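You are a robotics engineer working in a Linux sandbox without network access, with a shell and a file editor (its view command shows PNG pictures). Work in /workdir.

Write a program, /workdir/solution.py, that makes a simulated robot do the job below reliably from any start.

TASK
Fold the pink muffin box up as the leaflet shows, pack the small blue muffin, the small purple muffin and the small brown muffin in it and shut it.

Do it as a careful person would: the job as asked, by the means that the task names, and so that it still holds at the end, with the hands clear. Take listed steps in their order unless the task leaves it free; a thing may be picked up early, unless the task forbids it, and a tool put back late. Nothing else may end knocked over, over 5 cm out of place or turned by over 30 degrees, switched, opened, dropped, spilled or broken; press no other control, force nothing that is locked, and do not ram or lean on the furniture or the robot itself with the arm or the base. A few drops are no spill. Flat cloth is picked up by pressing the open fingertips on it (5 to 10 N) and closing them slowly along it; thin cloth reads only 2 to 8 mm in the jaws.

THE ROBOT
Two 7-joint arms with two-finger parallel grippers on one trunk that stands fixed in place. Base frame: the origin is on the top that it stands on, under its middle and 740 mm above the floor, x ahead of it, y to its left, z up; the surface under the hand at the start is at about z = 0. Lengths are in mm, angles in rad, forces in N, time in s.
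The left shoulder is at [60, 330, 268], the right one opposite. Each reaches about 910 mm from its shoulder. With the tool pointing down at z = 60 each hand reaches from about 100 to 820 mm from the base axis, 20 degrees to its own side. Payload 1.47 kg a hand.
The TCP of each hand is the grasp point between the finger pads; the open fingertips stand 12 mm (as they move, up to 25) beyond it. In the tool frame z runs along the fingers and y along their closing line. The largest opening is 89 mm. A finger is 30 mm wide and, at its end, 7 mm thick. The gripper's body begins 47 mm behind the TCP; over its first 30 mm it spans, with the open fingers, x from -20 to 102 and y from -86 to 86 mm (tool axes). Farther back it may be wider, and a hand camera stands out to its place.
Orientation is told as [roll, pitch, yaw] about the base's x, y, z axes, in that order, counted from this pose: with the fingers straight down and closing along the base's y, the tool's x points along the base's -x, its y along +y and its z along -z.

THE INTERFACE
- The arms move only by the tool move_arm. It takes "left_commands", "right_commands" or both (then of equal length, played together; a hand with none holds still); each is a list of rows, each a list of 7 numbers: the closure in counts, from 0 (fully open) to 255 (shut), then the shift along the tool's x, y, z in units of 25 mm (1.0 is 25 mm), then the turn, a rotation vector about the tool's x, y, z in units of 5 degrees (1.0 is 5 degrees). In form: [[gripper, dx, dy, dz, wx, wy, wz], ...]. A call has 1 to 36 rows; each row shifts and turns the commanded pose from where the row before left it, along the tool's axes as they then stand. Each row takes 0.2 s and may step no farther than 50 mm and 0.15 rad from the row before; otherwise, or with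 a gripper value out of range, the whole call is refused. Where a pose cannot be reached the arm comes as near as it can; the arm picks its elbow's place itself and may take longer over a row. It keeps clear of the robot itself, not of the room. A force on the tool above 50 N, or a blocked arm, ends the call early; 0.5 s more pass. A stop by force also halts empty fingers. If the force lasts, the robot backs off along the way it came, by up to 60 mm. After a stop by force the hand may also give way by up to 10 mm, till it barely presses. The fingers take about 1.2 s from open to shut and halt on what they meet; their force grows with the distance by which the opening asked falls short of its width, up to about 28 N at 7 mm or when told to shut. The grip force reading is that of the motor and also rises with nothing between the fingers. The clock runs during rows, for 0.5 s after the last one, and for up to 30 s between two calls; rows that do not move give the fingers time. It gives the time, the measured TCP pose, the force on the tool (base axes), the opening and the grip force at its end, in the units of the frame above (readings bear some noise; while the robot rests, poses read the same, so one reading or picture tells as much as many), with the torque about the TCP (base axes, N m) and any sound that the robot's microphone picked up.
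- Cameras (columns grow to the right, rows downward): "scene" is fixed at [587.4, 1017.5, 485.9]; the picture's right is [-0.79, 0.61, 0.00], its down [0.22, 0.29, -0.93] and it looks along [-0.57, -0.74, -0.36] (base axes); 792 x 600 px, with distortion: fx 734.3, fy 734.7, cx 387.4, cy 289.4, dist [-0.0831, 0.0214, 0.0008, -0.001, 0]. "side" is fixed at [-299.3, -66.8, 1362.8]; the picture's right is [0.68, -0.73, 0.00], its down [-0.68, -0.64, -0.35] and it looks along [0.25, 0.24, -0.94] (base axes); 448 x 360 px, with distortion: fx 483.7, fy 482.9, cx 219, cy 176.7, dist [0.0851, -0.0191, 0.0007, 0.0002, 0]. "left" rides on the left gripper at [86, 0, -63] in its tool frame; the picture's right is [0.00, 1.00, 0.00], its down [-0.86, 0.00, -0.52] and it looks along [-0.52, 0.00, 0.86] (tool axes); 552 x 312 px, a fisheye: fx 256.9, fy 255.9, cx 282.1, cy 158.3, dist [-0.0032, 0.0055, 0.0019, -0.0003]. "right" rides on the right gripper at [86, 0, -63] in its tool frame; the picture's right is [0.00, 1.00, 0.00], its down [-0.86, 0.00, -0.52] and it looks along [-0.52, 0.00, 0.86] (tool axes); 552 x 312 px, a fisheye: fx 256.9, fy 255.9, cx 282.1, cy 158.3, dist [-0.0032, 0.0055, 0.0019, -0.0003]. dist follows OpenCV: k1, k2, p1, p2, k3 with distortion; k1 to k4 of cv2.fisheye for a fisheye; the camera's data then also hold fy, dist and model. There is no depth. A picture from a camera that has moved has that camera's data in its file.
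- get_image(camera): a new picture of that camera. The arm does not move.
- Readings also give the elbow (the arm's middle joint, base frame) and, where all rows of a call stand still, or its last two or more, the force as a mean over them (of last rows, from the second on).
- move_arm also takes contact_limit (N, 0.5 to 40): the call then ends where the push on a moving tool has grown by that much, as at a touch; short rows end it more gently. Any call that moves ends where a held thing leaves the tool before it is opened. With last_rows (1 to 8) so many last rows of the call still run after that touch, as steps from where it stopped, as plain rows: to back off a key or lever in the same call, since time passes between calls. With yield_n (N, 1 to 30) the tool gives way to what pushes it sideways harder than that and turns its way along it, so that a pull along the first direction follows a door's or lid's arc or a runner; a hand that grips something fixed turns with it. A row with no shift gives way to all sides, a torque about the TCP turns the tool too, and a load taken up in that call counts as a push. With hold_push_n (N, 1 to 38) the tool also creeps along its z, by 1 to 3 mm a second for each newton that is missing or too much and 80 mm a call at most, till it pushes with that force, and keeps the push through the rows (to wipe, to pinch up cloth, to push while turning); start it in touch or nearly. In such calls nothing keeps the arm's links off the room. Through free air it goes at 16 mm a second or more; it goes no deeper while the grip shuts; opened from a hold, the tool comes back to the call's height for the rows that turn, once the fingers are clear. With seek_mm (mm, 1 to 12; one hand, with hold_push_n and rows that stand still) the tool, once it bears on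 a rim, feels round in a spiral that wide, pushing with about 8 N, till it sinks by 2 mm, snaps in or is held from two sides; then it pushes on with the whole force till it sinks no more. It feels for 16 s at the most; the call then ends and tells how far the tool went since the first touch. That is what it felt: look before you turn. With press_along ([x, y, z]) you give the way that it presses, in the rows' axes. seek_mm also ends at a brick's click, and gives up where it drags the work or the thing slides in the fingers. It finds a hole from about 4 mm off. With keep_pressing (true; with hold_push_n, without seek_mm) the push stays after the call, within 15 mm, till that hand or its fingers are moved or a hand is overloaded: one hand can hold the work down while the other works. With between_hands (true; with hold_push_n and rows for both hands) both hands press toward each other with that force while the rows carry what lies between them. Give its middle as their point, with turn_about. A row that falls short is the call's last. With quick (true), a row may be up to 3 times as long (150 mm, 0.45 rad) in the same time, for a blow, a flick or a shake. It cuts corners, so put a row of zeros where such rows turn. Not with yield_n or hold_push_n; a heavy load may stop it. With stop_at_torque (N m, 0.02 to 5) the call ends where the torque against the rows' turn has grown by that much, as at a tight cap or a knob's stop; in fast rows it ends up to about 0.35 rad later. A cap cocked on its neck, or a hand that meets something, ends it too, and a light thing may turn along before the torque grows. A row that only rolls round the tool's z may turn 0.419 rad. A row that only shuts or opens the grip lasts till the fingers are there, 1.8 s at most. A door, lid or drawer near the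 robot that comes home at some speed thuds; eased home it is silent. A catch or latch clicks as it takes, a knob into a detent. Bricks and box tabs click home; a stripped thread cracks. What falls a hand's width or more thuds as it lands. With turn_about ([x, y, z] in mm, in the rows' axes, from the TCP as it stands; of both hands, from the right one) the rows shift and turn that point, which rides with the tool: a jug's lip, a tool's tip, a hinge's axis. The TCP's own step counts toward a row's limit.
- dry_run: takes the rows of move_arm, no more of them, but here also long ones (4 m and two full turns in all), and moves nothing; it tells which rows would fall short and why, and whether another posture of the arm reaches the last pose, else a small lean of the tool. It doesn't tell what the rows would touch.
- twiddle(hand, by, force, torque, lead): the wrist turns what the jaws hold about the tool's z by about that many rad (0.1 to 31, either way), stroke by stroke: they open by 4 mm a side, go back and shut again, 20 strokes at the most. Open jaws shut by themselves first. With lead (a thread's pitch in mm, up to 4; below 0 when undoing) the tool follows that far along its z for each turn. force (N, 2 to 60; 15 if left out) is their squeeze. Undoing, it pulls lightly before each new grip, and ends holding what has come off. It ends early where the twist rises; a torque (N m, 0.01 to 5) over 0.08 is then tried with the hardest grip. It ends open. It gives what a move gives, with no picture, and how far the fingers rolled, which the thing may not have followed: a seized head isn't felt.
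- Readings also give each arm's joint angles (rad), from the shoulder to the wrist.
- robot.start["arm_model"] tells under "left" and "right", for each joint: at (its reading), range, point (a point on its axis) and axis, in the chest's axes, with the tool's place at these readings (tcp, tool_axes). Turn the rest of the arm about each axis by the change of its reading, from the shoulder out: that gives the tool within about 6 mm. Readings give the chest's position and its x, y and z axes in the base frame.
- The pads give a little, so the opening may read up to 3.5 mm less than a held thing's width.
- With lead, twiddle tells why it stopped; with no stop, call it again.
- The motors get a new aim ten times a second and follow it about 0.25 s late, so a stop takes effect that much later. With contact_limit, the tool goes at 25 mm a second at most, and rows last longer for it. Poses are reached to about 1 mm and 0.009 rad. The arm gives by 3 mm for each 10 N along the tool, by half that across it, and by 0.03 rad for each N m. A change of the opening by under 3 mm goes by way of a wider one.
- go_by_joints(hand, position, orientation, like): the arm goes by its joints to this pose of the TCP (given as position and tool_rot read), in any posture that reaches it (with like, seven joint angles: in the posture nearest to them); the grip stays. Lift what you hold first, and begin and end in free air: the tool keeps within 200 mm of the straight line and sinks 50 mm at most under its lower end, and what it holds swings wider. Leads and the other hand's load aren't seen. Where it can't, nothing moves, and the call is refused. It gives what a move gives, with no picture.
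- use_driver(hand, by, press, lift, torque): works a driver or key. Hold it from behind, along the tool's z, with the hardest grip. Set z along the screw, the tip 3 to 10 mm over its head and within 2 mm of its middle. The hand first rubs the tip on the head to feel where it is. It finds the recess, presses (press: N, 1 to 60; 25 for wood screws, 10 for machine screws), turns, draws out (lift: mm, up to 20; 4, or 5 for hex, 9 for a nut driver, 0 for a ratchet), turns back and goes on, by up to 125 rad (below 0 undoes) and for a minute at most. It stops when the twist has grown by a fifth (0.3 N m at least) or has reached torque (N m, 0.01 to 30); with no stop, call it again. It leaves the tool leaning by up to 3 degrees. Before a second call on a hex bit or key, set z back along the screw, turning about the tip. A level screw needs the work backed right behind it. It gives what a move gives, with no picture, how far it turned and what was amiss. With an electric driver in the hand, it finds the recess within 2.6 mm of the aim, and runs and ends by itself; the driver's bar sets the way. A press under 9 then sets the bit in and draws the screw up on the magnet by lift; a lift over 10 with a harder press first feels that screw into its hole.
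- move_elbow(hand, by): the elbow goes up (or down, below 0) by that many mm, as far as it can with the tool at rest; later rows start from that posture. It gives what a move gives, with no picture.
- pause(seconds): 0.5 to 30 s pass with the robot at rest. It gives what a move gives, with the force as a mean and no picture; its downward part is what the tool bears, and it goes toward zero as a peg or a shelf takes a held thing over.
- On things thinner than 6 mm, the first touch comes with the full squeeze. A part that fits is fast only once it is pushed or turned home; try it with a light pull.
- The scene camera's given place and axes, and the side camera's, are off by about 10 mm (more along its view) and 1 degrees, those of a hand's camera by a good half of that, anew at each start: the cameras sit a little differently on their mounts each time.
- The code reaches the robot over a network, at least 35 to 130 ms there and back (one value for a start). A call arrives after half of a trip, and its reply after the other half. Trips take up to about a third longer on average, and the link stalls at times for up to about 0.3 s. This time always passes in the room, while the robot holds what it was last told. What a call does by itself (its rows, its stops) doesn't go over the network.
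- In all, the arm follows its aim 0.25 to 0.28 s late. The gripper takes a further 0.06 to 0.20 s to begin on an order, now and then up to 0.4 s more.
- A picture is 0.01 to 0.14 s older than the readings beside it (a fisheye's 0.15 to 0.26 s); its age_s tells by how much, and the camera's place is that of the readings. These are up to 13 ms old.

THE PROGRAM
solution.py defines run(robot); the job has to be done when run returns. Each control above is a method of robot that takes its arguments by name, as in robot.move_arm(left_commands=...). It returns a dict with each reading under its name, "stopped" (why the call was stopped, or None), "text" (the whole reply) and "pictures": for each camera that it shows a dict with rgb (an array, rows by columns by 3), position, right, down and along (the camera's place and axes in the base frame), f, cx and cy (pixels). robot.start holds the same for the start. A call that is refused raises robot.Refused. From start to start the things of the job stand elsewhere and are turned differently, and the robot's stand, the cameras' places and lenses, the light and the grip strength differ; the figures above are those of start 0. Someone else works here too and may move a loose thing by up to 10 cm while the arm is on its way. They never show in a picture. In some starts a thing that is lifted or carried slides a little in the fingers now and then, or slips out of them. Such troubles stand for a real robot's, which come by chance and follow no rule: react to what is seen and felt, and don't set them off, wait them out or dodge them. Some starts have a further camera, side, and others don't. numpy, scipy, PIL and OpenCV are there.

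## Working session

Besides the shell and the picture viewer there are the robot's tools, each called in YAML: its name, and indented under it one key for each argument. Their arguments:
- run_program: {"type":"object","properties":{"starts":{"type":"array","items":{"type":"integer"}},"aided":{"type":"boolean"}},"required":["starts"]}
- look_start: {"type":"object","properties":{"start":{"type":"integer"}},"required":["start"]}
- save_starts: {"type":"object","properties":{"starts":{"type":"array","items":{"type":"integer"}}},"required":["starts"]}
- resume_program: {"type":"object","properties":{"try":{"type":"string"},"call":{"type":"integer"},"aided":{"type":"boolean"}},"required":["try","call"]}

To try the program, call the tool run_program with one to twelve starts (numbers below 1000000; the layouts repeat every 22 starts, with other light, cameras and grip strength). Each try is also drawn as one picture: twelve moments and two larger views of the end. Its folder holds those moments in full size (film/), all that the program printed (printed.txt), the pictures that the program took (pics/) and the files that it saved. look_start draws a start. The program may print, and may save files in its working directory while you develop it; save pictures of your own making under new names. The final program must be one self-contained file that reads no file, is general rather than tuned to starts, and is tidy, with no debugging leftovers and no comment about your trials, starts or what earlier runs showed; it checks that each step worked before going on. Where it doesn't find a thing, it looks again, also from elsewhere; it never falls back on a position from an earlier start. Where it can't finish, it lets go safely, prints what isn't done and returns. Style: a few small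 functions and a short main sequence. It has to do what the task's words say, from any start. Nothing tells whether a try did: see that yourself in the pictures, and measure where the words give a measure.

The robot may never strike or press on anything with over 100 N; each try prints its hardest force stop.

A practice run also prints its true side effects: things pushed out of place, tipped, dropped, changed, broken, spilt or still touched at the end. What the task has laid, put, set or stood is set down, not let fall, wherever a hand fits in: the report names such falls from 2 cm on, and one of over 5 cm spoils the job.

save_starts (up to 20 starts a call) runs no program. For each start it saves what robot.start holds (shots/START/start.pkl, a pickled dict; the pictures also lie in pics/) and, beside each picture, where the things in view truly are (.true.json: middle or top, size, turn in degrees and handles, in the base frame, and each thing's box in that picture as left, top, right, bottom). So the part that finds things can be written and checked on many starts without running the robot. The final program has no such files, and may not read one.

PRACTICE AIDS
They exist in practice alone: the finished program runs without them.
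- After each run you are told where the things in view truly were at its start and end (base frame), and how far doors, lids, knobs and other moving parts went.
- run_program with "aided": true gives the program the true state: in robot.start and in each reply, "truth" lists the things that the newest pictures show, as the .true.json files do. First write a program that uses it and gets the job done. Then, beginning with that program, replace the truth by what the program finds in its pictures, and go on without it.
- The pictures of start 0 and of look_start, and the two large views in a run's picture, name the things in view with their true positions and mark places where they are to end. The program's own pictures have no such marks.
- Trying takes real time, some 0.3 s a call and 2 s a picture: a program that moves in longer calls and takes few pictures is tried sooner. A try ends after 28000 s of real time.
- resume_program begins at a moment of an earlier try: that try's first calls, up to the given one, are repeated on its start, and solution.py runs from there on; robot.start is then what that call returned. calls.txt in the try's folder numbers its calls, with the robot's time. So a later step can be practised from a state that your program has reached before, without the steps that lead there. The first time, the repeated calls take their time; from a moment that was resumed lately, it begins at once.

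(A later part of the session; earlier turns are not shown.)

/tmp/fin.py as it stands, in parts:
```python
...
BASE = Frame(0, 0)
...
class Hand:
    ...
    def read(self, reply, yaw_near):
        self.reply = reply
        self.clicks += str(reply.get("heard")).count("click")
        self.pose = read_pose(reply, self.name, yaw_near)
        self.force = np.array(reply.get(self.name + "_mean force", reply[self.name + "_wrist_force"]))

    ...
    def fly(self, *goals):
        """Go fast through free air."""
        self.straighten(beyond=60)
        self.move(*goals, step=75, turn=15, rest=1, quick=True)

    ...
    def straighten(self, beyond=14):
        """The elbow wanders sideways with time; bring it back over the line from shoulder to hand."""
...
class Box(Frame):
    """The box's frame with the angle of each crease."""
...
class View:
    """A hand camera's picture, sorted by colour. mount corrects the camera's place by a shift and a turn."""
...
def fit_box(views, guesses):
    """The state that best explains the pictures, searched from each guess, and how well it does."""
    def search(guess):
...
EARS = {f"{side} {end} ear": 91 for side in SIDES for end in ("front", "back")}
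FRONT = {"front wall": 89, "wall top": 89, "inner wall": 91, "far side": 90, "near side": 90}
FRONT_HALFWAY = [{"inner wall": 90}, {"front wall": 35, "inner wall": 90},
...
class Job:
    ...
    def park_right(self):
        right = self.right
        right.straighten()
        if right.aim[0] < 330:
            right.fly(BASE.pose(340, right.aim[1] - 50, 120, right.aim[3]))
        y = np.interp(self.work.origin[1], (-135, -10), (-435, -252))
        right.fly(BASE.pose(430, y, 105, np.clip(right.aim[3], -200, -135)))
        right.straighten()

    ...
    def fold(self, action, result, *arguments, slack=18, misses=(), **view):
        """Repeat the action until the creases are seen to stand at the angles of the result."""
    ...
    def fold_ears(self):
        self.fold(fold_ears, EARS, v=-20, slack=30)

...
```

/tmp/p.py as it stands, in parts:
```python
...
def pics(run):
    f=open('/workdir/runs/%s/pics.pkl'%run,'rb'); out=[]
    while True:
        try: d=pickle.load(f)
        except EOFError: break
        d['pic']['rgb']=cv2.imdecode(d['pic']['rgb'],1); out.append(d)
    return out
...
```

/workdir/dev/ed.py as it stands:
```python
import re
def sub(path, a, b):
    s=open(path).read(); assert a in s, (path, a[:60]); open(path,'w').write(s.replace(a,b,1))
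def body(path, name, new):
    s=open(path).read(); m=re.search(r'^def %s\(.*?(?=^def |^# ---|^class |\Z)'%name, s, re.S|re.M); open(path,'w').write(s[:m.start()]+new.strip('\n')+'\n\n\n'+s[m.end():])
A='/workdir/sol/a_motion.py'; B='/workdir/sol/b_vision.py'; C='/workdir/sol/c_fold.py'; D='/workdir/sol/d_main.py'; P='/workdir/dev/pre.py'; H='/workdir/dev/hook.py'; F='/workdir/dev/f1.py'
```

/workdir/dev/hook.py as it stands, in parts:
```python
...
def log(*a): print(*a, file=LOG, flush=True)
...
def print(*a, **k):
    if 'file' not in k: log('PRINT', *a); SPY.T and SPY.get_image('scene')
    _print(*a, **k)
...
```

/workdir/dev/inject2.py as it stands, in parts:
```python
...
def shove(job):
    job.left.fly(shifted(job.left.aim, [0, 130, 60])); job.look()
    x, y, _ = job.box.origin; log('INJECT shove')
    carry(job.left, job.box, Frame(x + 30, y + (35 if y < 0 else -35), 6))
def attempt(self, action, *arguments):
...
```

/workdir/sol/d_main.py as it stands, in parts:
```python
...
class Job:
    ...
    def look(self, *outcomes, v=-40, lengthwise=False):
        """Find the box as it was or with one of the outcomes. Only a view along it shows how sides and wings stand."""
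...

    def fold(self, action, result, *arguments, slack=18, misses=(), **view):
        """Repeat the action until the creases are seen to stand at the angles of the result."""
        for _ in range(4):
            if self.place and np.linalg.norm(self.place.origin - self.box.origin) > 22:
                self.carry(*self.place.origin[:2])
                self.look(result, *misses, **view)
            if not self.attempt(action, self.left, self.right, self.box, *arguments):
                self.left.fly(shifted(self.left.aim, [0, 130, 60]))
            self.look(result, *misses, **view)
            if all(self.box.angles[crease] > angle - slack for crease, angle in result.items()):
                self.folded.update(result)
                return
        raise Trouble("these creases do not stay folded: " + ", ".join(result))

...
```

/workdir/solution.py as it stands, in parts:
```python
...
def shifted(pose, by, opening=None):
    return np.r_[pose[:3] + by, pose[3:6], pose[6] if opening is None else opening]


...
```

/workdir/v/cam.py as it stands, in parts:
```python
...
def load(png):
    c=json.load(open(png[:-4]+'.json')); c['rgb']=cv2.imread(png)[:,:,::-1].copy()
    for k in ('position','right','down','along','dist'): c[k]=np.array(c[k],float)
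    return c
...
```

```bash
cd /workdir; tail -22 runs/067_start4005/log.txt | cut -c1-220; echo; grep -A16 "INJECT jam" runs/067_start4007/log.txt | cut -c1-200; echo; grep -A14 "INJECT before" runs/067_start4007/log.txt | cut -c1-220; cat dev/sidef.py | head -40
```

```text
#145 fold_ears L[327.5 150.8 109.8] w0 |
#146 touch_down L[328.5 149.5 6.3] w0 |
#147 touch_down L[328.8 151.1 2.9] w0 row 5: TOUCH |
#148 hold_down L[328. 151.3 2.6] w0 F[ 1 -2 7] | B(335,-10 y2.0)
#149 hold_down L[328.1 151.4 2.4] w0 F[-2 0 15] |
#150 fold_ears R[ 336.8 -118.9 110.7] w0 |
#151 fold_ear R[210.4 -89.7 18.7] w0 |
INJECT jam at ear 1
#152 fold_ear R[ 250. -126.1 11.5] w0 | RBE5 RS91
#153 fold_ear R[ 224.5 -116.1 13.4] w0 | RBE-10 RS90
PRINT Again: an ear catches on the blank
#154 print pic scene |
#155 rise R[ 224.6 -117. 132. ] w0 |
#156 rise L[324.4 154.4 123.6] w0 |
#157 shove L[326. 283.8 181.3] w0 |
#158 go_by_joints joints right [ 35. -24. 24. 150. 0. 66. -36.] -> [ 59. -22. 1. 150. -9. 66. -27.] |
#159 park_right R[ 293.3 -141.4 123.7] w0 row 3: the arm was blocked | the right forearm leant on something, up to 38 N
PRINT Stopped: the right hand was stopped in row 3 (right hand): the arm was blocked; the commanded pose is now the measured one. Not done: fold ears, fold front, fold lid flaps, raise back wall, pack muffins, shut lid, 
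#160 print pic scene |
#161 rise R[ 291.4 -141.3 131. ] w0 | the right forearm leant on something, up to 46 N
#162 rise L[325.5 283.5 191.8] w0 | the right forearm leant on something, up to 45 N
END 288.7

INJECT jam at ear 1
#173 fold_ear R[ 249.6 -249. 12.4] w0 | RBE7 RS91
#174 fold_ear R[ 223.4 -239.9 13.8] w0 | RBE-8 RS90
PRINT Again: an ear catches on the blank
#175 print pic scene |
#176 rise R[ 223.2 -239.9 129.8] w0 |
#177 rise L[328.4 30.1 123.2] w0 |
#178 shove L[328.5 159. 181.3] w0 |
#179 go_by_joints joints right [ 19. -52. 25. 167. 7. 71. -60.] -> [ 51. -48. -7. 167. -17. 74. -38.] |
#180 park_right R[ 338.1 -281.4 121.2] w0 |
#181 park_right R[ 432.4 -437. 105.3] w0 |
#182 go_by_joints joints right [ 35. -12. -50. 142. -13. 45. -51.] -> [ -9. -8. -7. 143. -1. 44. -60.] |
#183 shove L[ 418.8 -170.3 215.2] w0 |
#184 shove pic left |
  SEE! [ 335.8 -134.2    1.3] err [0.8 1.8 0.3] q1.00 {'far front ear': '-26/-35'}
INJECT shove
#185 carry L[ 415.2 -133.7 110.6] w50 |

INJECT before fold_flap
#398 shove L[394.1 -47.4 274.3] w0 |
#399 park_right R[ 429.8 -435.1 104.9] w0 |
#400 shove L[471.9 -22.4 215.3] w0 |
#401 shove pic left |
  SEE [388.6  18.8   0.3] err [0.6 3.8 0.3] q1.00 
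INJECT shove
#402 carry L[467.6 18.7 109.7] w50 |
#403 carry L[465.7 19.5 23. ] w50 |
#404 carry L[464.2 19. 21.8] w3 |
#405 carry L[494.4 -8.7 22.1] w4 F[-2 0 0] | B(418,-17 y3.0)
#406 carry L[492.4 -9.4 22.1] w29 F[-5 0 1] | B(419,-17 y3.0)
#407 rise L[495.1 -8.2 100.1] w30 |
#408 fold L[493.7 120.9 161.5] w30 |
#409 park_right R[ 430.7 -435.6 104.8] w0 |
import sys,glob,re,numpy as np
for d in sorted(x for p in sys.argv[1:] for x in glob.glob('/workdir/runs/'+p+'*')):
    L=open(d+'/log.txt').read().split('\n'); out=[]; S={}
    for l in L:
        if not l.startswith('#'): continue
        w=l.split()[1]
        if w=='fold_ears': break
        ch=dict(re.findall(r' (LS|RS|LFE|RFE)(-?\d+)',l)); S.update(ch)
        m=re.search(r'R\[ *(\S+) +(\S+) +(\S+?) *\] w\d+( F\[.*?\])?',l)
        if w=='fold_panel' and m and float(m[3])<23 and m[4]:
            F=np.linalg.norm([float(x) for x in m[4][3:-1].split()]); k='R' if int(S.get('RS',0))>100 else 'L'
            out.append('%s z%.0f F%.0f %s/%s'%(k,float(m[3]),F,S.get(k+'S'),S.get(k+'FE')))
    print(d[16:17]+d[23:],' | '.join(out))
```

```bash
cd /workdir; python3 - <<'E'
import sys,pickle,cv2,numpy as np
sys.path.insert(0,'dev'); from pp import pics
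P=[d for d in pics('067_start4005') if d['n'] in (154,160)]
cv2.imwrite('v/m.png',np.hstack([np.clip(d['pic']['rgb'][...,::-1]*1.4,0,255).astype(np.uint8) for d in P]))
f=open('runs/067_start4005/rec.pkl','rb')
np.set_printoptions(precision=0,suppress=True)
while True:
    try: n,r=pickle.load(f)
    except EOFError: break
    if n in (155,157,158,159,161,162): print(n,np.degrees(r['right_joint angles']),r['right_elbow'],r['right_position'],np.degrees(r['right_tool_rot']),'| L',r['left_elbow'],r['left_position']); 
    if n==159: print(r['text'][:1500])
E
```

```text
155 [ 35. -24.  24. 150.   0.  65. -36.] [-16.3, -353.8, 554.3] [224.4, -110.3, 155.6] [  0. -16. -88.] | L [98.3, 310.1, 563.7] [328.0, 151.4, 27.0]
157 [ 35. -24.  24. 150.   0.  66. -36.] [-15.0, -359.7, 554.1] [224.5, -110.1, 156.1] [ -0. -16. -88.] | L [-51.4, 481.2, 497.3] [325.9, 283.9, 205.9]
158 [ 59. -22.   1. 150.  -9.  66. -27.] [27.1, -381.7, 559.5] [224.4, -110.0, 155.4] [  0. -16. -88.] | L [-51.6, 481.6, 503.3] [326.1, 283.5, 205.8]
159 [ 52. -24. -10. 153. -10.  56. -41.] [23.7, -392.1, 555.2] [293.4, -138.6, 148.1] [ -0.  -7. -89.] | L [-47.8, 479.4, 497.6] [326.2, 283.4, 206.0]
clock: 286.6
left_position: [326.2, 283.4, 206.0]
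left_tool_rot: [0.0, 0.002, 1.597]
left_wrist_force: [0.5, -0.3, -0.5]
left_moment: [0.03, 0.0, 0.02]
left_grip_width: 0.1
left_grip_force: 20.4
left_joint angles: [0.798, -0.822, -0.539, 2.686, -0.408, 1.227, -0.99]
left_elbow: [-47.8, 479.4, 497.6]
right_position: [293.4, -138.6, 148.1]
right_tool_rot: [-0.005, -0.115, -1.548]
right_wrist_force: [0.3, 0.4, -0.2]
right_moment: [-0.01, 0.02, 0.0]
right_grip_width: 0.0
right_grip_force: 22.7
right_joint angles: [0.916, -0.412, -0.175, 2.665, -0.183, 0.974, -0.724]
right_elbow: [23.7, -392.1, 555.2]
right joints allow a turn about the tool's z of: [4.712, -3.142]
the right forearm leant on something, up to 38 N
chest position: [0.1, -0.1, 268.1]
chest axes: [[1.0, 0.0, -0.0001], [0.0, 1.0, -0.0001], [0.0001, 0.0001, 1.0]]
hardest press of base, trunk or arm so far: 36 N
stops so far: 1
stopped in row 3 (right hand): the arm was blocked; the commanded pose is now the measured one
161 [ 53. -24.  -9. 152. -10.  58. -42.] [23.4, -394.6, 555.1] [291.6, -138.1, 155.4] [ -1.  -7. -88.] | L [-47.5, 480.5, 499.9] [326.0, 283.8, 205.7]
162 [ 53. -24.  -9. 152. -10.  58. -42.] [23.4, -394.6, 555.1] [291.7, -138.2, 155.4] [ -1.  -7. -88.] | L [-51.0, 482.0, 500.3] [325.5, 283.6, 216.4]
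```

View /workdir/v/m.png

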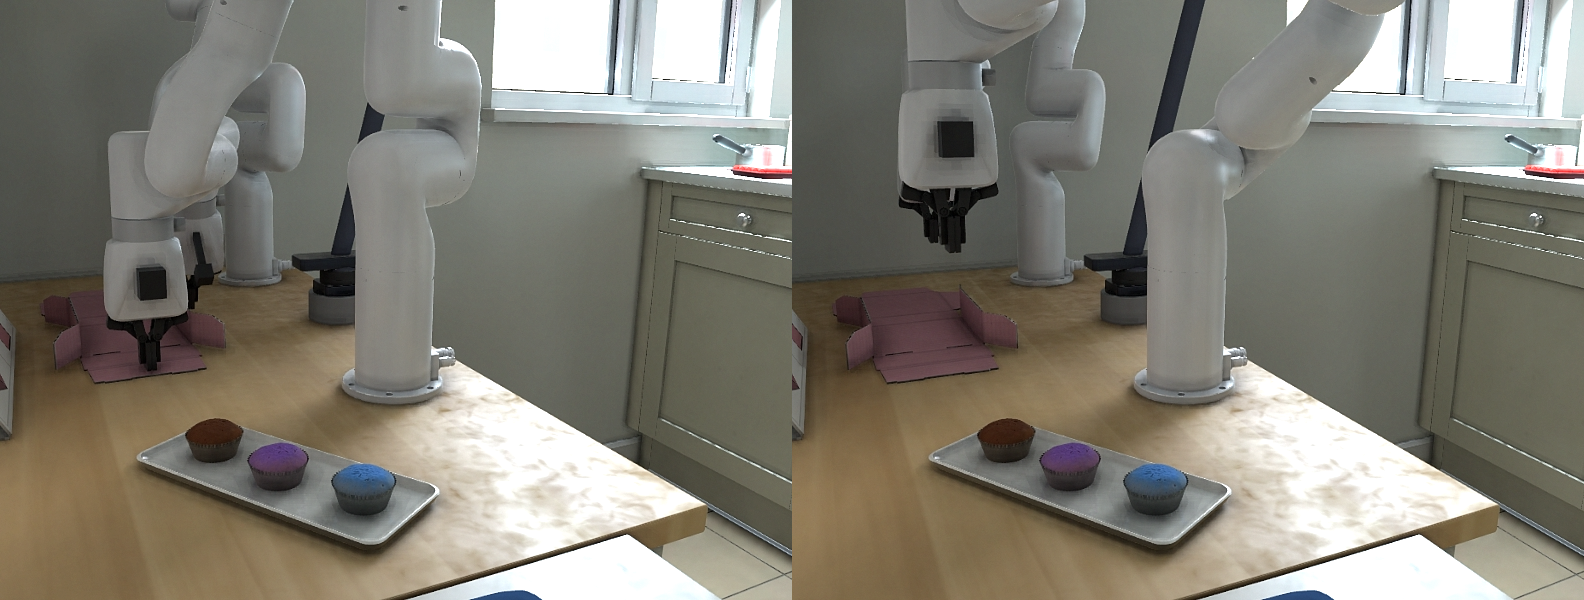

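```bash
cd /workdir; grep -l "leant" runs/0[56]*/log.txt; grep -h "leant" runs/0[456]*/log.txt | cut -c1-170 | head -20; python3 - <<'E'
import pickle,glob,numpy as np
np.set_printoptions(precision=0,suppress=True,linewidth=200)
for d in sorted(glob.glob('runs/06[1567]*')):
    s=int(d.split('start')[1])%22
    if s in (3,5,7,8,12,15,16): continue
    tags={int(l.split()[0][1:]):l.split()[1] for l in open(d+'/log.txt') if l.startswith('#')}
    f=open(d+'/rec.pkl','rb'); R=[]
    while True:
        try: n,r=pickle.load(f)
        except EOFError: break
        if 'right_elbow' in r: R.append((r['right_elbow'][1],n,tags[n],np.array(r['right_elbow']),np.array(r['right_position']),np.degrees(r['right_joint angles'])))
    print(d)
    seen=set()
    for x in sorted(R,key=lambda x:x[0]):
        if x[2] not in seen and len(seen)<4: seen.add(x[2]); print('   ',*x[1:])
E
```

```text
runs/050_start6/log.txt
runs/055_start24/log.txt
runs/067_start4005/log.txt
#126 look R[231.1 -29.9 124.8] w0 row 3: the arm was blocked (forearm on something outside) | the right forearm leant on something, up to 32 N
#128 look R[245.3 -9.9 115.3] w0 row 2: the arm was blocked (forearm on something outside) | the right forearm leant on something, up to 52 N
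#431 park_right R[ 415.5 -161.6 117.3] w0 row 7: the arm was blocked (forearm on something outside) | the right forearm leant on something, up to 309 N
#433 let_go R[ 415.6 -161.3 117.6] w0 | the right forearm leant on something, up to 6 N
#159 park_right R[ 293.3 -141.4 123.7] w0 row 3: the arm was blocked | the right forearm leant on something, up to 38 N
#161 rise R[ 291.4 -141.3 131. ] w0 | the right forearm leant on something, up to 46 N
#162 rise L[325.5 283.5 191.8] w0 | the right forearm leant on something, up to 45 N
runs/061_start2209
    222 lock_tabs [  15. -374.  558.] [270. -82. 150.] [ 46. -23.   4. 153.   2.  49. -42.]
    146 go_by_joints [  36. -368.  560.] [213. -16. 174.] [ 62. -19.   2. 146.   1.  54. -26.]
    374 raise_back_wall [  37. -365.  564.] [335. -90. 193.] [ 49. -18.  -8. 141.  -3.  57.  43.]
    375 rise [  40. -365.  562.] [335. -89. 193.] [ 49. -18.  -8. 141.  -3.  57.  43.]
runs/061_start2210
    220 lock_tabs [  20. -372.  560.] [267. -80. 148.] [ 47. -22.   3. 152.   1.  50. -42.]
    372 raise_back_wall [  35. -370.  564.] [331. -89. 195.] [ 50. -19.  -8. 142.  -3.  57.  44.]
    373 rise [  35. -370.  562.] [331. -88. 195.] [ 50. -19.  -8. 141.  -3.  57.  44.]
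    145 go_by_joints [  42. -368.  563.] [216. -12. 175.] [ 65. -18.  -1. 145.  -0.  54. -26.]
runs/061_start2211
    208 lock_tabs [  15. -376.  561.] [259. -72. 150.] [ 49. -22.   3. 153.   2.  50. -37.]
    348 raise_back_wall [  41. -365.  564.] [333. -86. 195.] [ 50. -18.  -8. 141.  -3.  57.  44.]
    349 rise [  41. -365.  564.] [333. -86. 195.] [ 50. -18.  -8. 141.  -3.  57.  44.]
    132 go_by_joints [  42. -364.  561.] [208.  -3. 177.] [ 63. -18.   2. 144.   1.  54. -23.]
runs/061_start2213
    347 rise [  40. -371.  561.] [334. -90. 193.] [ 51. -18. -10. 141.  -3.  57.  43.]
    207 lock_tabs [  11. -369.  559.] [268. -83. 149.] [ 44. -23.   6. 153.   3.  50. -43.]
    346 raise_back_wall [  43. -367.  564.] [334. -90. 193.] [ 51. -18. -10. 141.  -3.  57.  43.]
    132 go_by_joints [  35. -366.  561.] [217. -15. 175.] [ 60. -19.   3. 145.   1.  54. -28.]
runs/061_start2214
    212 lock_tabs [   9. -373.  557.] [268. -85. 147.] [ 45. -23.   5. 153.   2.  49. -43.]
    362 rise [  40. -373.  563.] [332. -89. 194.] [ 53. -19. -11. 141.  -4.  57.  45.]
    361 raise_back_wall [  41. -369.  563.] [332. -89. 194.] [ 53. -19. -11. 141.  -4.  57.  45.]
    137 go_by_joints [  40. -366.  562.] [216. -12. 175.] [ 62. -19.   2. 145.   0.  53. -26.]
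runs/061_start2217
    371 raise_back_wall [  40. -373.  563.] [332. -91. 194.] [ 51. -19. -10. 142.  -4.  57.  44.]
    372 rise [  40. -373.  563.] [333. -91. 194.] [ 51. -19. -10. 142.  -4.  57.  44.]
    145 go_by_joints [  36. -371.  563.] [215. -16. 175.] [ 62. -19.   1. 146.   0.  54. -27.]
    220 lock_tabs [  12. -370.  558.] [270. -83. 148.] [ 44. -22.   5. 153.   3.  50. -44.]
runs/065_start2214
    127 go_by_joints [  35. -372.  560.] [215. -16. 173.] [ 61. -20.   2. 146.   1.  53. -27.]
    126 rise [  -2. -351.  560.] [215. -16. 174.] [ 39. -21.  24. 146.  11.  54. -35.]
    138 fold_ears [  38. -348.  564.] [ 338. -120.  136.] [ 38. -16.  -1. 149.  -1.  46. -54.]
    129 park_right [  70. -344.  565.] [ 427. -248.  126.] [ 33. -10. -21. 145.  -5.  44. -29.]
runs/066_start2214
    142 go_by_joints [  54. -375.  559.] [218. -11. 174.] [ 73. -19.  -9. 145.  -4.  53. -23.]
    144 park_right [  72. -355.  563.] [ 428. -247.  129.] [ 45. -11. -32. 145.  -8.  45. -26.]
    141 rise [   9. -352.  561.] [219. -11. 174.] [ 43. -19.  20. 145.   8.  54. -32.]
    153 fold_ears [  29. -341.  563.] [ 338. -119.  136.] [ 31. -16.   6. 149.   2.  46. -56.]
runs/067_start4003
    369 lock_tabs [   4. -383.  556.] [ 273. -100.  149.] [ 45. -25.   2. 155.   1.  50. -45.]
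    144 go_by_joints [  49. -371.  566.] [217. -11. 175.] [ 67. -18.  -3. 145.  -1.  54. -25.]
    143 rise [  16. -354.  564.] [217. -11. 175.] [ 47. -19.  17. 145.   7.  54. -31.]
    146 park_right [  72. -350.  565.] [ 430. -251.  131.] [ 39. -10. -26. 144.  -6.  45. -28.]
runs/067_start4004
    334 lock_tabs [   5. -388.  555.] [262. -93. 149.] [ 48. -25.   2. 155.   1.  50. -47.]
    132 go_by_joints [  35. -370.  560.] [217. -15. 175.] [ 60. -19.   4. 145.   1.  54. -28.]
    131 rise [  12. -356.  561.] [217. -15. 175.] [ 45. -20.  18. 145.   8.  54. -32.]
    134 park_right [  68. -354.  565.] [ 429. -255.  130.] [ 35. -10. -23. 145.  -6.  45. -29.]
runs/067_start4005
    161 rise [  23. -395.  555.] [ 292. -138.  155.] [ 53. -24.  -9. 152. -10.  58. -42.]
    159 park_right [  24. -392.  555.] [ 293. -139.  148.] [ 52. -24. -10. 153. -10.  56. -41.]
    158 go_by_joints [  27. -382.  560.] [ 224. -110.  155.] [ 59. -22.   1. 150.  -9.  66. -27.]
    157 shove [ -15. -360.  554.] [ 224. -110.  156.] [ 35. -24.  24. 150.   0.  66. -36.]
```

```bash
cd /workdir; python3 - <<'E'
import sys; sys.path.insert(0,'/workdir/dev')
from ed import *
sub(D,'''        right = self.right
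        right.straighten()
        if right.aim[0] < 330:
            right.fly(BASE.pose(340, right.aim[1] - 50, 120, right.aim[3]))
        y = np.interp(self.work.origin[1], (-135, -10), (-435, -252))
        right.fly(BASE.pose(430, y, 105, np.clip(right.aim[3], -200, -135)))
''','''        """Take the right hand aside. It first leaves its base, for a folded arm swings its elbow out behind."""
        right = self.right
        right.straighten()
        x, y, _, yaw = right.aim[:4]
        aside = np.interp(self.work.origin[1], (-135, -10), (-435, -252))
        if x < 330:
            right.fly(BASE.pose(340, max(y - 50, aside + 185 if x < 280 else aside), 120, yaw))
        right.fly(BASE.pose(430, aside, 105, np.clip(yaw, -200, -135)))
''')
sub(D,'''FRONT = {''','''EAR_MISSED = [{**EARS, ear: -25} for ear in EARS]
FRONT = {''')
sub(D,'''self.fold(fold_ears, EARS, v=-20, slack=30)''','''self.fold(fold_ears, EARS, slack=30, misses=EAR_MISSED, v=-20)''')
E
cat sol/*.py > /tmp/fin.py; cat > dev/earchk.py <<'E'
import sys,glob,re,numpy as np
sys.path[:0]=['/tmp','/workdir/dev']; import fin as S; from pp import pics
from multiprocessing import Pool
np.set_printoptions(precision=0,suppress=True,linewidth=200)
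TN={c:'B '+c.replace('far','left').replace('near','right').replace('wing','lid wing').replace('flap','lid flap') for c in S.CREASES}
def one(d):
    run=d.split('/')[-1]; L=open(d+'/log.txt').read(); m=re.findall(r'CAL \[(.*?)\]',L); out=[]
    if not m: return out
    mount=np.array(m[-1].split(),float)[3:]
    first=re.search(r'#(\d+) fold_ears',L)
    if not first: return out
    last=re.search(r'#(\d+) fold_front',L); n0,n1=int(first[1]),int(last[1]) if last else 1e9
    base={**dict.fromkeys(S.CREASES,0),'far side':86,'near side':86,**dict.fromkeys(S.EARS,-36)}
    for p in pics(run):
        if p['camera']!='left' or not n0<p['n']<n1: continue
        T=p['T']; b=T['B']; tr=np.array([T[TN[e]]['now'] for e in S.EARS])
        pose=np.array([*b['centre'][:2],b['yaw']%360-180])+[2,-2,0.5]
        gs=[np.r_[pose,list({**base,**o}.values())] for o in ({},S.EARS,*S.EAR_MISSED)]
        st,q=S.fit_box([S.View(p['pic'],mount)],gs); B=S.Box(st); f=np.array([B.angles[e] for e in S.EARS])
        out.append('%s %s #%d true %s fit %s q%.2f'%('ok   ' if (f>61).all()==(tr>61).all() else 'WRONG',run,p['n'],tr,f,q))
    return out
if __name__=='__main__':
    ds=sorted(x for p in sys.argv[1:] for x in glob.glob('/workdir/runs/'+p+'*') if glob.glob(x+'/pics.pkl'))
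    with Pool(4) as P:
        for o in P.imap(one,ds):
            for l in o: print(l,flush=True)
E
nproc; time OMP_NUM_THREADS=1 OPENBLAS_NUM_THREADS=1 timeout 560 python3 dev/earchk.py 055 056 057 058 059 06 > /tmp/earchk.txt; grep -c "^ok" /tmp/earchk.txt; grep WRONG /tmp/earchk.txt; grep -v "fit \[9[0-9]. 9[0-9]. 9[0-9]. 9[0-9].\]" /tmp/earchk.txt | head -70
```

```text
2
115
WRONG 067_start3017 #217 true [ -8.  91. -41.  92.] fit [91. 91. 91. 92.] q0.94
WRONG 067_start3017 #226 true [ -8.  91. -41.  92.] fit [91. 91. 91. 90.] q0.94
WRONG 067_start4003 #194 true [-12.  92. -39.  92.] fit [91. 91. 91. 91.] q0.96
ok    064_start3017 #188 true [-38. -38. -37.   5.] fit [-36. -36. -37.  12.] q0.97
ok    064_start3017 #207 true [-38. -38. -37.  90.] fit [-36. -35. -37. -76.] q0.89
ok    064_start3017 #225 true [-38. -37. -37.  96.] fit [-35. -35. -37. -77.] q0.91
ok    064_start3017 #244 true [-38. -37. -37.  99.] fit [-35. -35. -38. -79.] q0.92
ok    067_start3017 #207 true [ -8.  91. -41.  92.] fit [ 91.  91. -39.  91.] q0.95
ok    067_start3017 #229 true [ -8.  91. -41.  92.] fit [ 91.  91. -43.  90.] q0.95
ok    067_start4003 #184 true [-12.  92. -39.  92.] fit [ 91.  91. -42.  91.] q1.00
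ok    067_start4003 #203 true [-12.  92. -39.  92.] fit [ 91.  91. -42.  91.] q0.99
ok    067_start4003 #206 true [-12.  92. -39.  92.] fit [ 91.  91. -42.  91.] q1.00
ok    067_start4003 #210 true [-12.  92. -39.  92.] fit [ 91.  91. -37.  91.] q0.97
ok    067_start4003 #221 true [-12.  92. -39.  92.] fit [ 91.  91. -38.  91.] q0.97
ok    067_start4003 #230 true [-12.  92. -39.  92.] fit [ 91.  91. -41.  91.] q0.99
ok    067_start4003 #233 true [-12.  92. -39.  92.] fit [ 91.  91. -42.  91.] q1.00
ok    067_start4004 #175 true [91. 91. -7. 93.] fit [91. 91. -6. 91.] q0.99
ok    067_start4004 #185 true [91. 91. -7. 93.] fit [91. 91. -7. 91.] q1.00
ok    067_start4004 #194 true [91. 91. -7. 93.] fit [91. 91. -6. 92.] q0.98
ok    067_start4004 #197 true [91. 91. -7. 93.] fit [91. 91. -6. 91.] q0.99
ok    067_start4004 #201 true [91. 91. -7. 93.] fit [91. 91. -6. 91.] q0.99
ok    067_start4004 #211 true [91. 91. -7. 93.] fit [91. 91. -7. 91.] q1.00
ok    067_start4004 #220 true [91. 91. -7. 93.] fit [91. 91. -6. 92.] q0.99
ok    067_start4004 #223 true [91. 91. -7. 93.] fit [91. 91. -6. 91.] q1.00
ok    067_start4007 #184 true [-35. -35. -37.  -8.] fit [-26. -34. -37.  -7.] q1.00
ok    067_start4007 #195 true [-35. -35. -37.  -8.] fit [-33. -34. -37.  -7.] q0.96
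ok    067_start4007 #204 true [-35. -35. -37.  -8.] fit [-36. -36. -37.  -7.] q0.98
ok    067_start4007 #207 true [-35. -35. -37.  -8.] fit [-36. -36. -37.  -7.] q0.98
ok    067_start4009 #165 true [-34. -34. -37.  -8.] fit [-33. -33. -37.  -6.] q0.99
ok    067_start4009 #175 true [-34. -34. -37.  -8.] fit [-35. -35. -37.  -7.] q0.97
ok    067_start4009 #184 true [-34. -34. -37.  -9.] fit [-35. -36. -37.  -7.] q0.97
ok    067_start4009 #187 true [-34. -34. -37.  -9.] fit [-35. -36. -38.  -7.] q0.97
ok    067_start4011 #166 true [-34. -34. -36.  -3.] fit [-36. -37. -37.   3.] q0.98
ok    067_start4011 #176 true [-34. -34. -36.  -3.] fit [-36. -35. -37.   2.] q0.96
ok    067_start4011 #185 true [-34. -34. -36.  -3.] fit [-36. -36. -36.   3.] q0.99
ok    067_start4011 #188 true [-34. -34. -36.  -3.] fit [-36. -37. -37.   3.] q0.97
ok    067_start4012 #166 true [-35. -35. -36.  -9.] fit [-35. -36. -36.  -7.] q0.98
ok    067_start4012 #176 true [-35. -35. -36.  -9.] fit [-35. -35. -37.  -7.] q0.99
ok    067_start4012 #185 true [-35. -35. -36.  -9.] fit [-35. -36. -36.  -7.] q0.99
ok    067_start4012 #188 true [-35. -35. -36.  -9.] fit [-35. -36. -37.  -7.] q0.98
real	2m21.426s
user	4m36.124s
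sys	0m1.286s
```

```bash
cd /workdir; python3 - <<'E'
import sys; sys.path.insert(0,'/workdir/dev')
from ed import *
s=open(D).read()
if 'must_finish' not in s:
    sub(D,'''    def fold(self, action, result, *arguments, slack=18, misses=(), **view):
        """Repeat the action until the creases are seen to stand at the angles of the result."""
''','''    def fold(self, action, result, *arguments, slack=18, misses=(), must_finish=False, **view):
        """Repeat the action until the creases are seen to stand at the angles of the result.

        Where a picture alone cannot tell a half-made fold, the action must also have run to its end.
        """
''')
    sub(D,'''            if not self.attempt(action, self.left, self.right, self.box, *arguments):
                self.left.fly(shifted(self.left.aim, [0, 130, 60]))
            self.look(result, *misses, **view)
            if all(self.box.angles[crease] > angle - slack for crease, angle in result.items()):
''','''            finished = self.attempt(action, self.left, self.right, self.box, *arguments)
            if not finished:
                self.left.fly(shifted(self.left.aim, [0, 130, 60]))
            self.look(result, *misses, **view)
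            seen = all(self.box.angles[crease] > angle - slack for crease, angle in result.items())
            if seen and (finished or not must_finish):
''')
    sub(D,"misses=EAR_MISSED, v=-20)","misses=EAR_MISSED, must_finish=True, v=-20)")
E
grep -n -A22 "    def fold(self" sol/d_main.py; grep -n -A13 "def park_right" sol/d_main.py; grep -n "EAR_MISSED" sol/d_main.py
sed -i 's/Frame(x + 30, y + (35 if y < 0 else -35), 6)/Frame(x + (30 if x < 360 else -20), y + (35 if y < 0 else -35), 6)/' dev/inject2.py
cat sol/*.py dev/hook.py dev/inject2.py > solution.py; python3 -m py_compile solution.py; awk 'length>120' sol/*.py
```

```text
145:    def fold(self, action, result, *arguments, slack=18, misses=(), must_finish=False, **view):
146-        """Repeat the action until the creases are seen to stand at the angles of the result.
147-
148-        Where a picture alone cannot tell a half-made fold, the action must also have run to its end.
149-        """
150-        for _ in range(4):
151-            if self.place and np.linalg.norm(self.place.origin - self.box.origin) > 22:
152-                self.carry(*self.place.origin[:2])
153-                self.look(result, *misses, **view)
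154-            finished = self.attempt(action, self.left, self.right, self.box, *arguments)
155-            if not finished:
156-                self.left.fly(shifted(self.left.aim, [0, 130, 60]))
157-            self.look(result, *misses, **view)
158-            seen = all(self.box.angles[crease] > angle - slack for crease, angle in result.items())
159-            if seen and (finished or not must_finish):
160-                self.folded.update(result)
161-                return
162-        raise Trouble("these creases do not stay folded: " + ", ".join(result))
163-
164-    def carry(self, x, y, v=-40):
165-        """Bring the box to the place where the next folds are made."""
166-        self.place = Frame(x, y)
167-        for _ in range(4):
46:    def park_right(self):
47-        """Take the right hand aside. It first leaves its base, for a folded arm swings its elbow out behind."""
48-        right = self.right
49-        right.straighten()
50-        x, y, _, yaw = right.aim[:4]
51-        aside = np.interp(self.work.origin[1], (-135, -10), (-435, -252))
52-        if x < 330:
53-            right.fly(BASE.pose(340, max(y - 50, aside + 185 if x < 280 else aside), 120, yaw))
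54-        right.fly(BASE.pose(430, aside, 105, np.clip(yaw, -200, -135)))
55-        right.straighten()
56-
57-    def look(self, *outcomes, v=-40, lengthwise=False):
58-        """Find the box as it was or with one of the outcomes. Only a view along it shows how sides and wings stand."""
59-        x, y, _ = self.box.point(0, v)
6:EAR_MISSED = [{**EARS, ear: -25} for ear in EARS]
183:        self.fold(fold_ears, EARS, slack=30, misses=EAR_MISSED, must_finish=True, v=-20)
```

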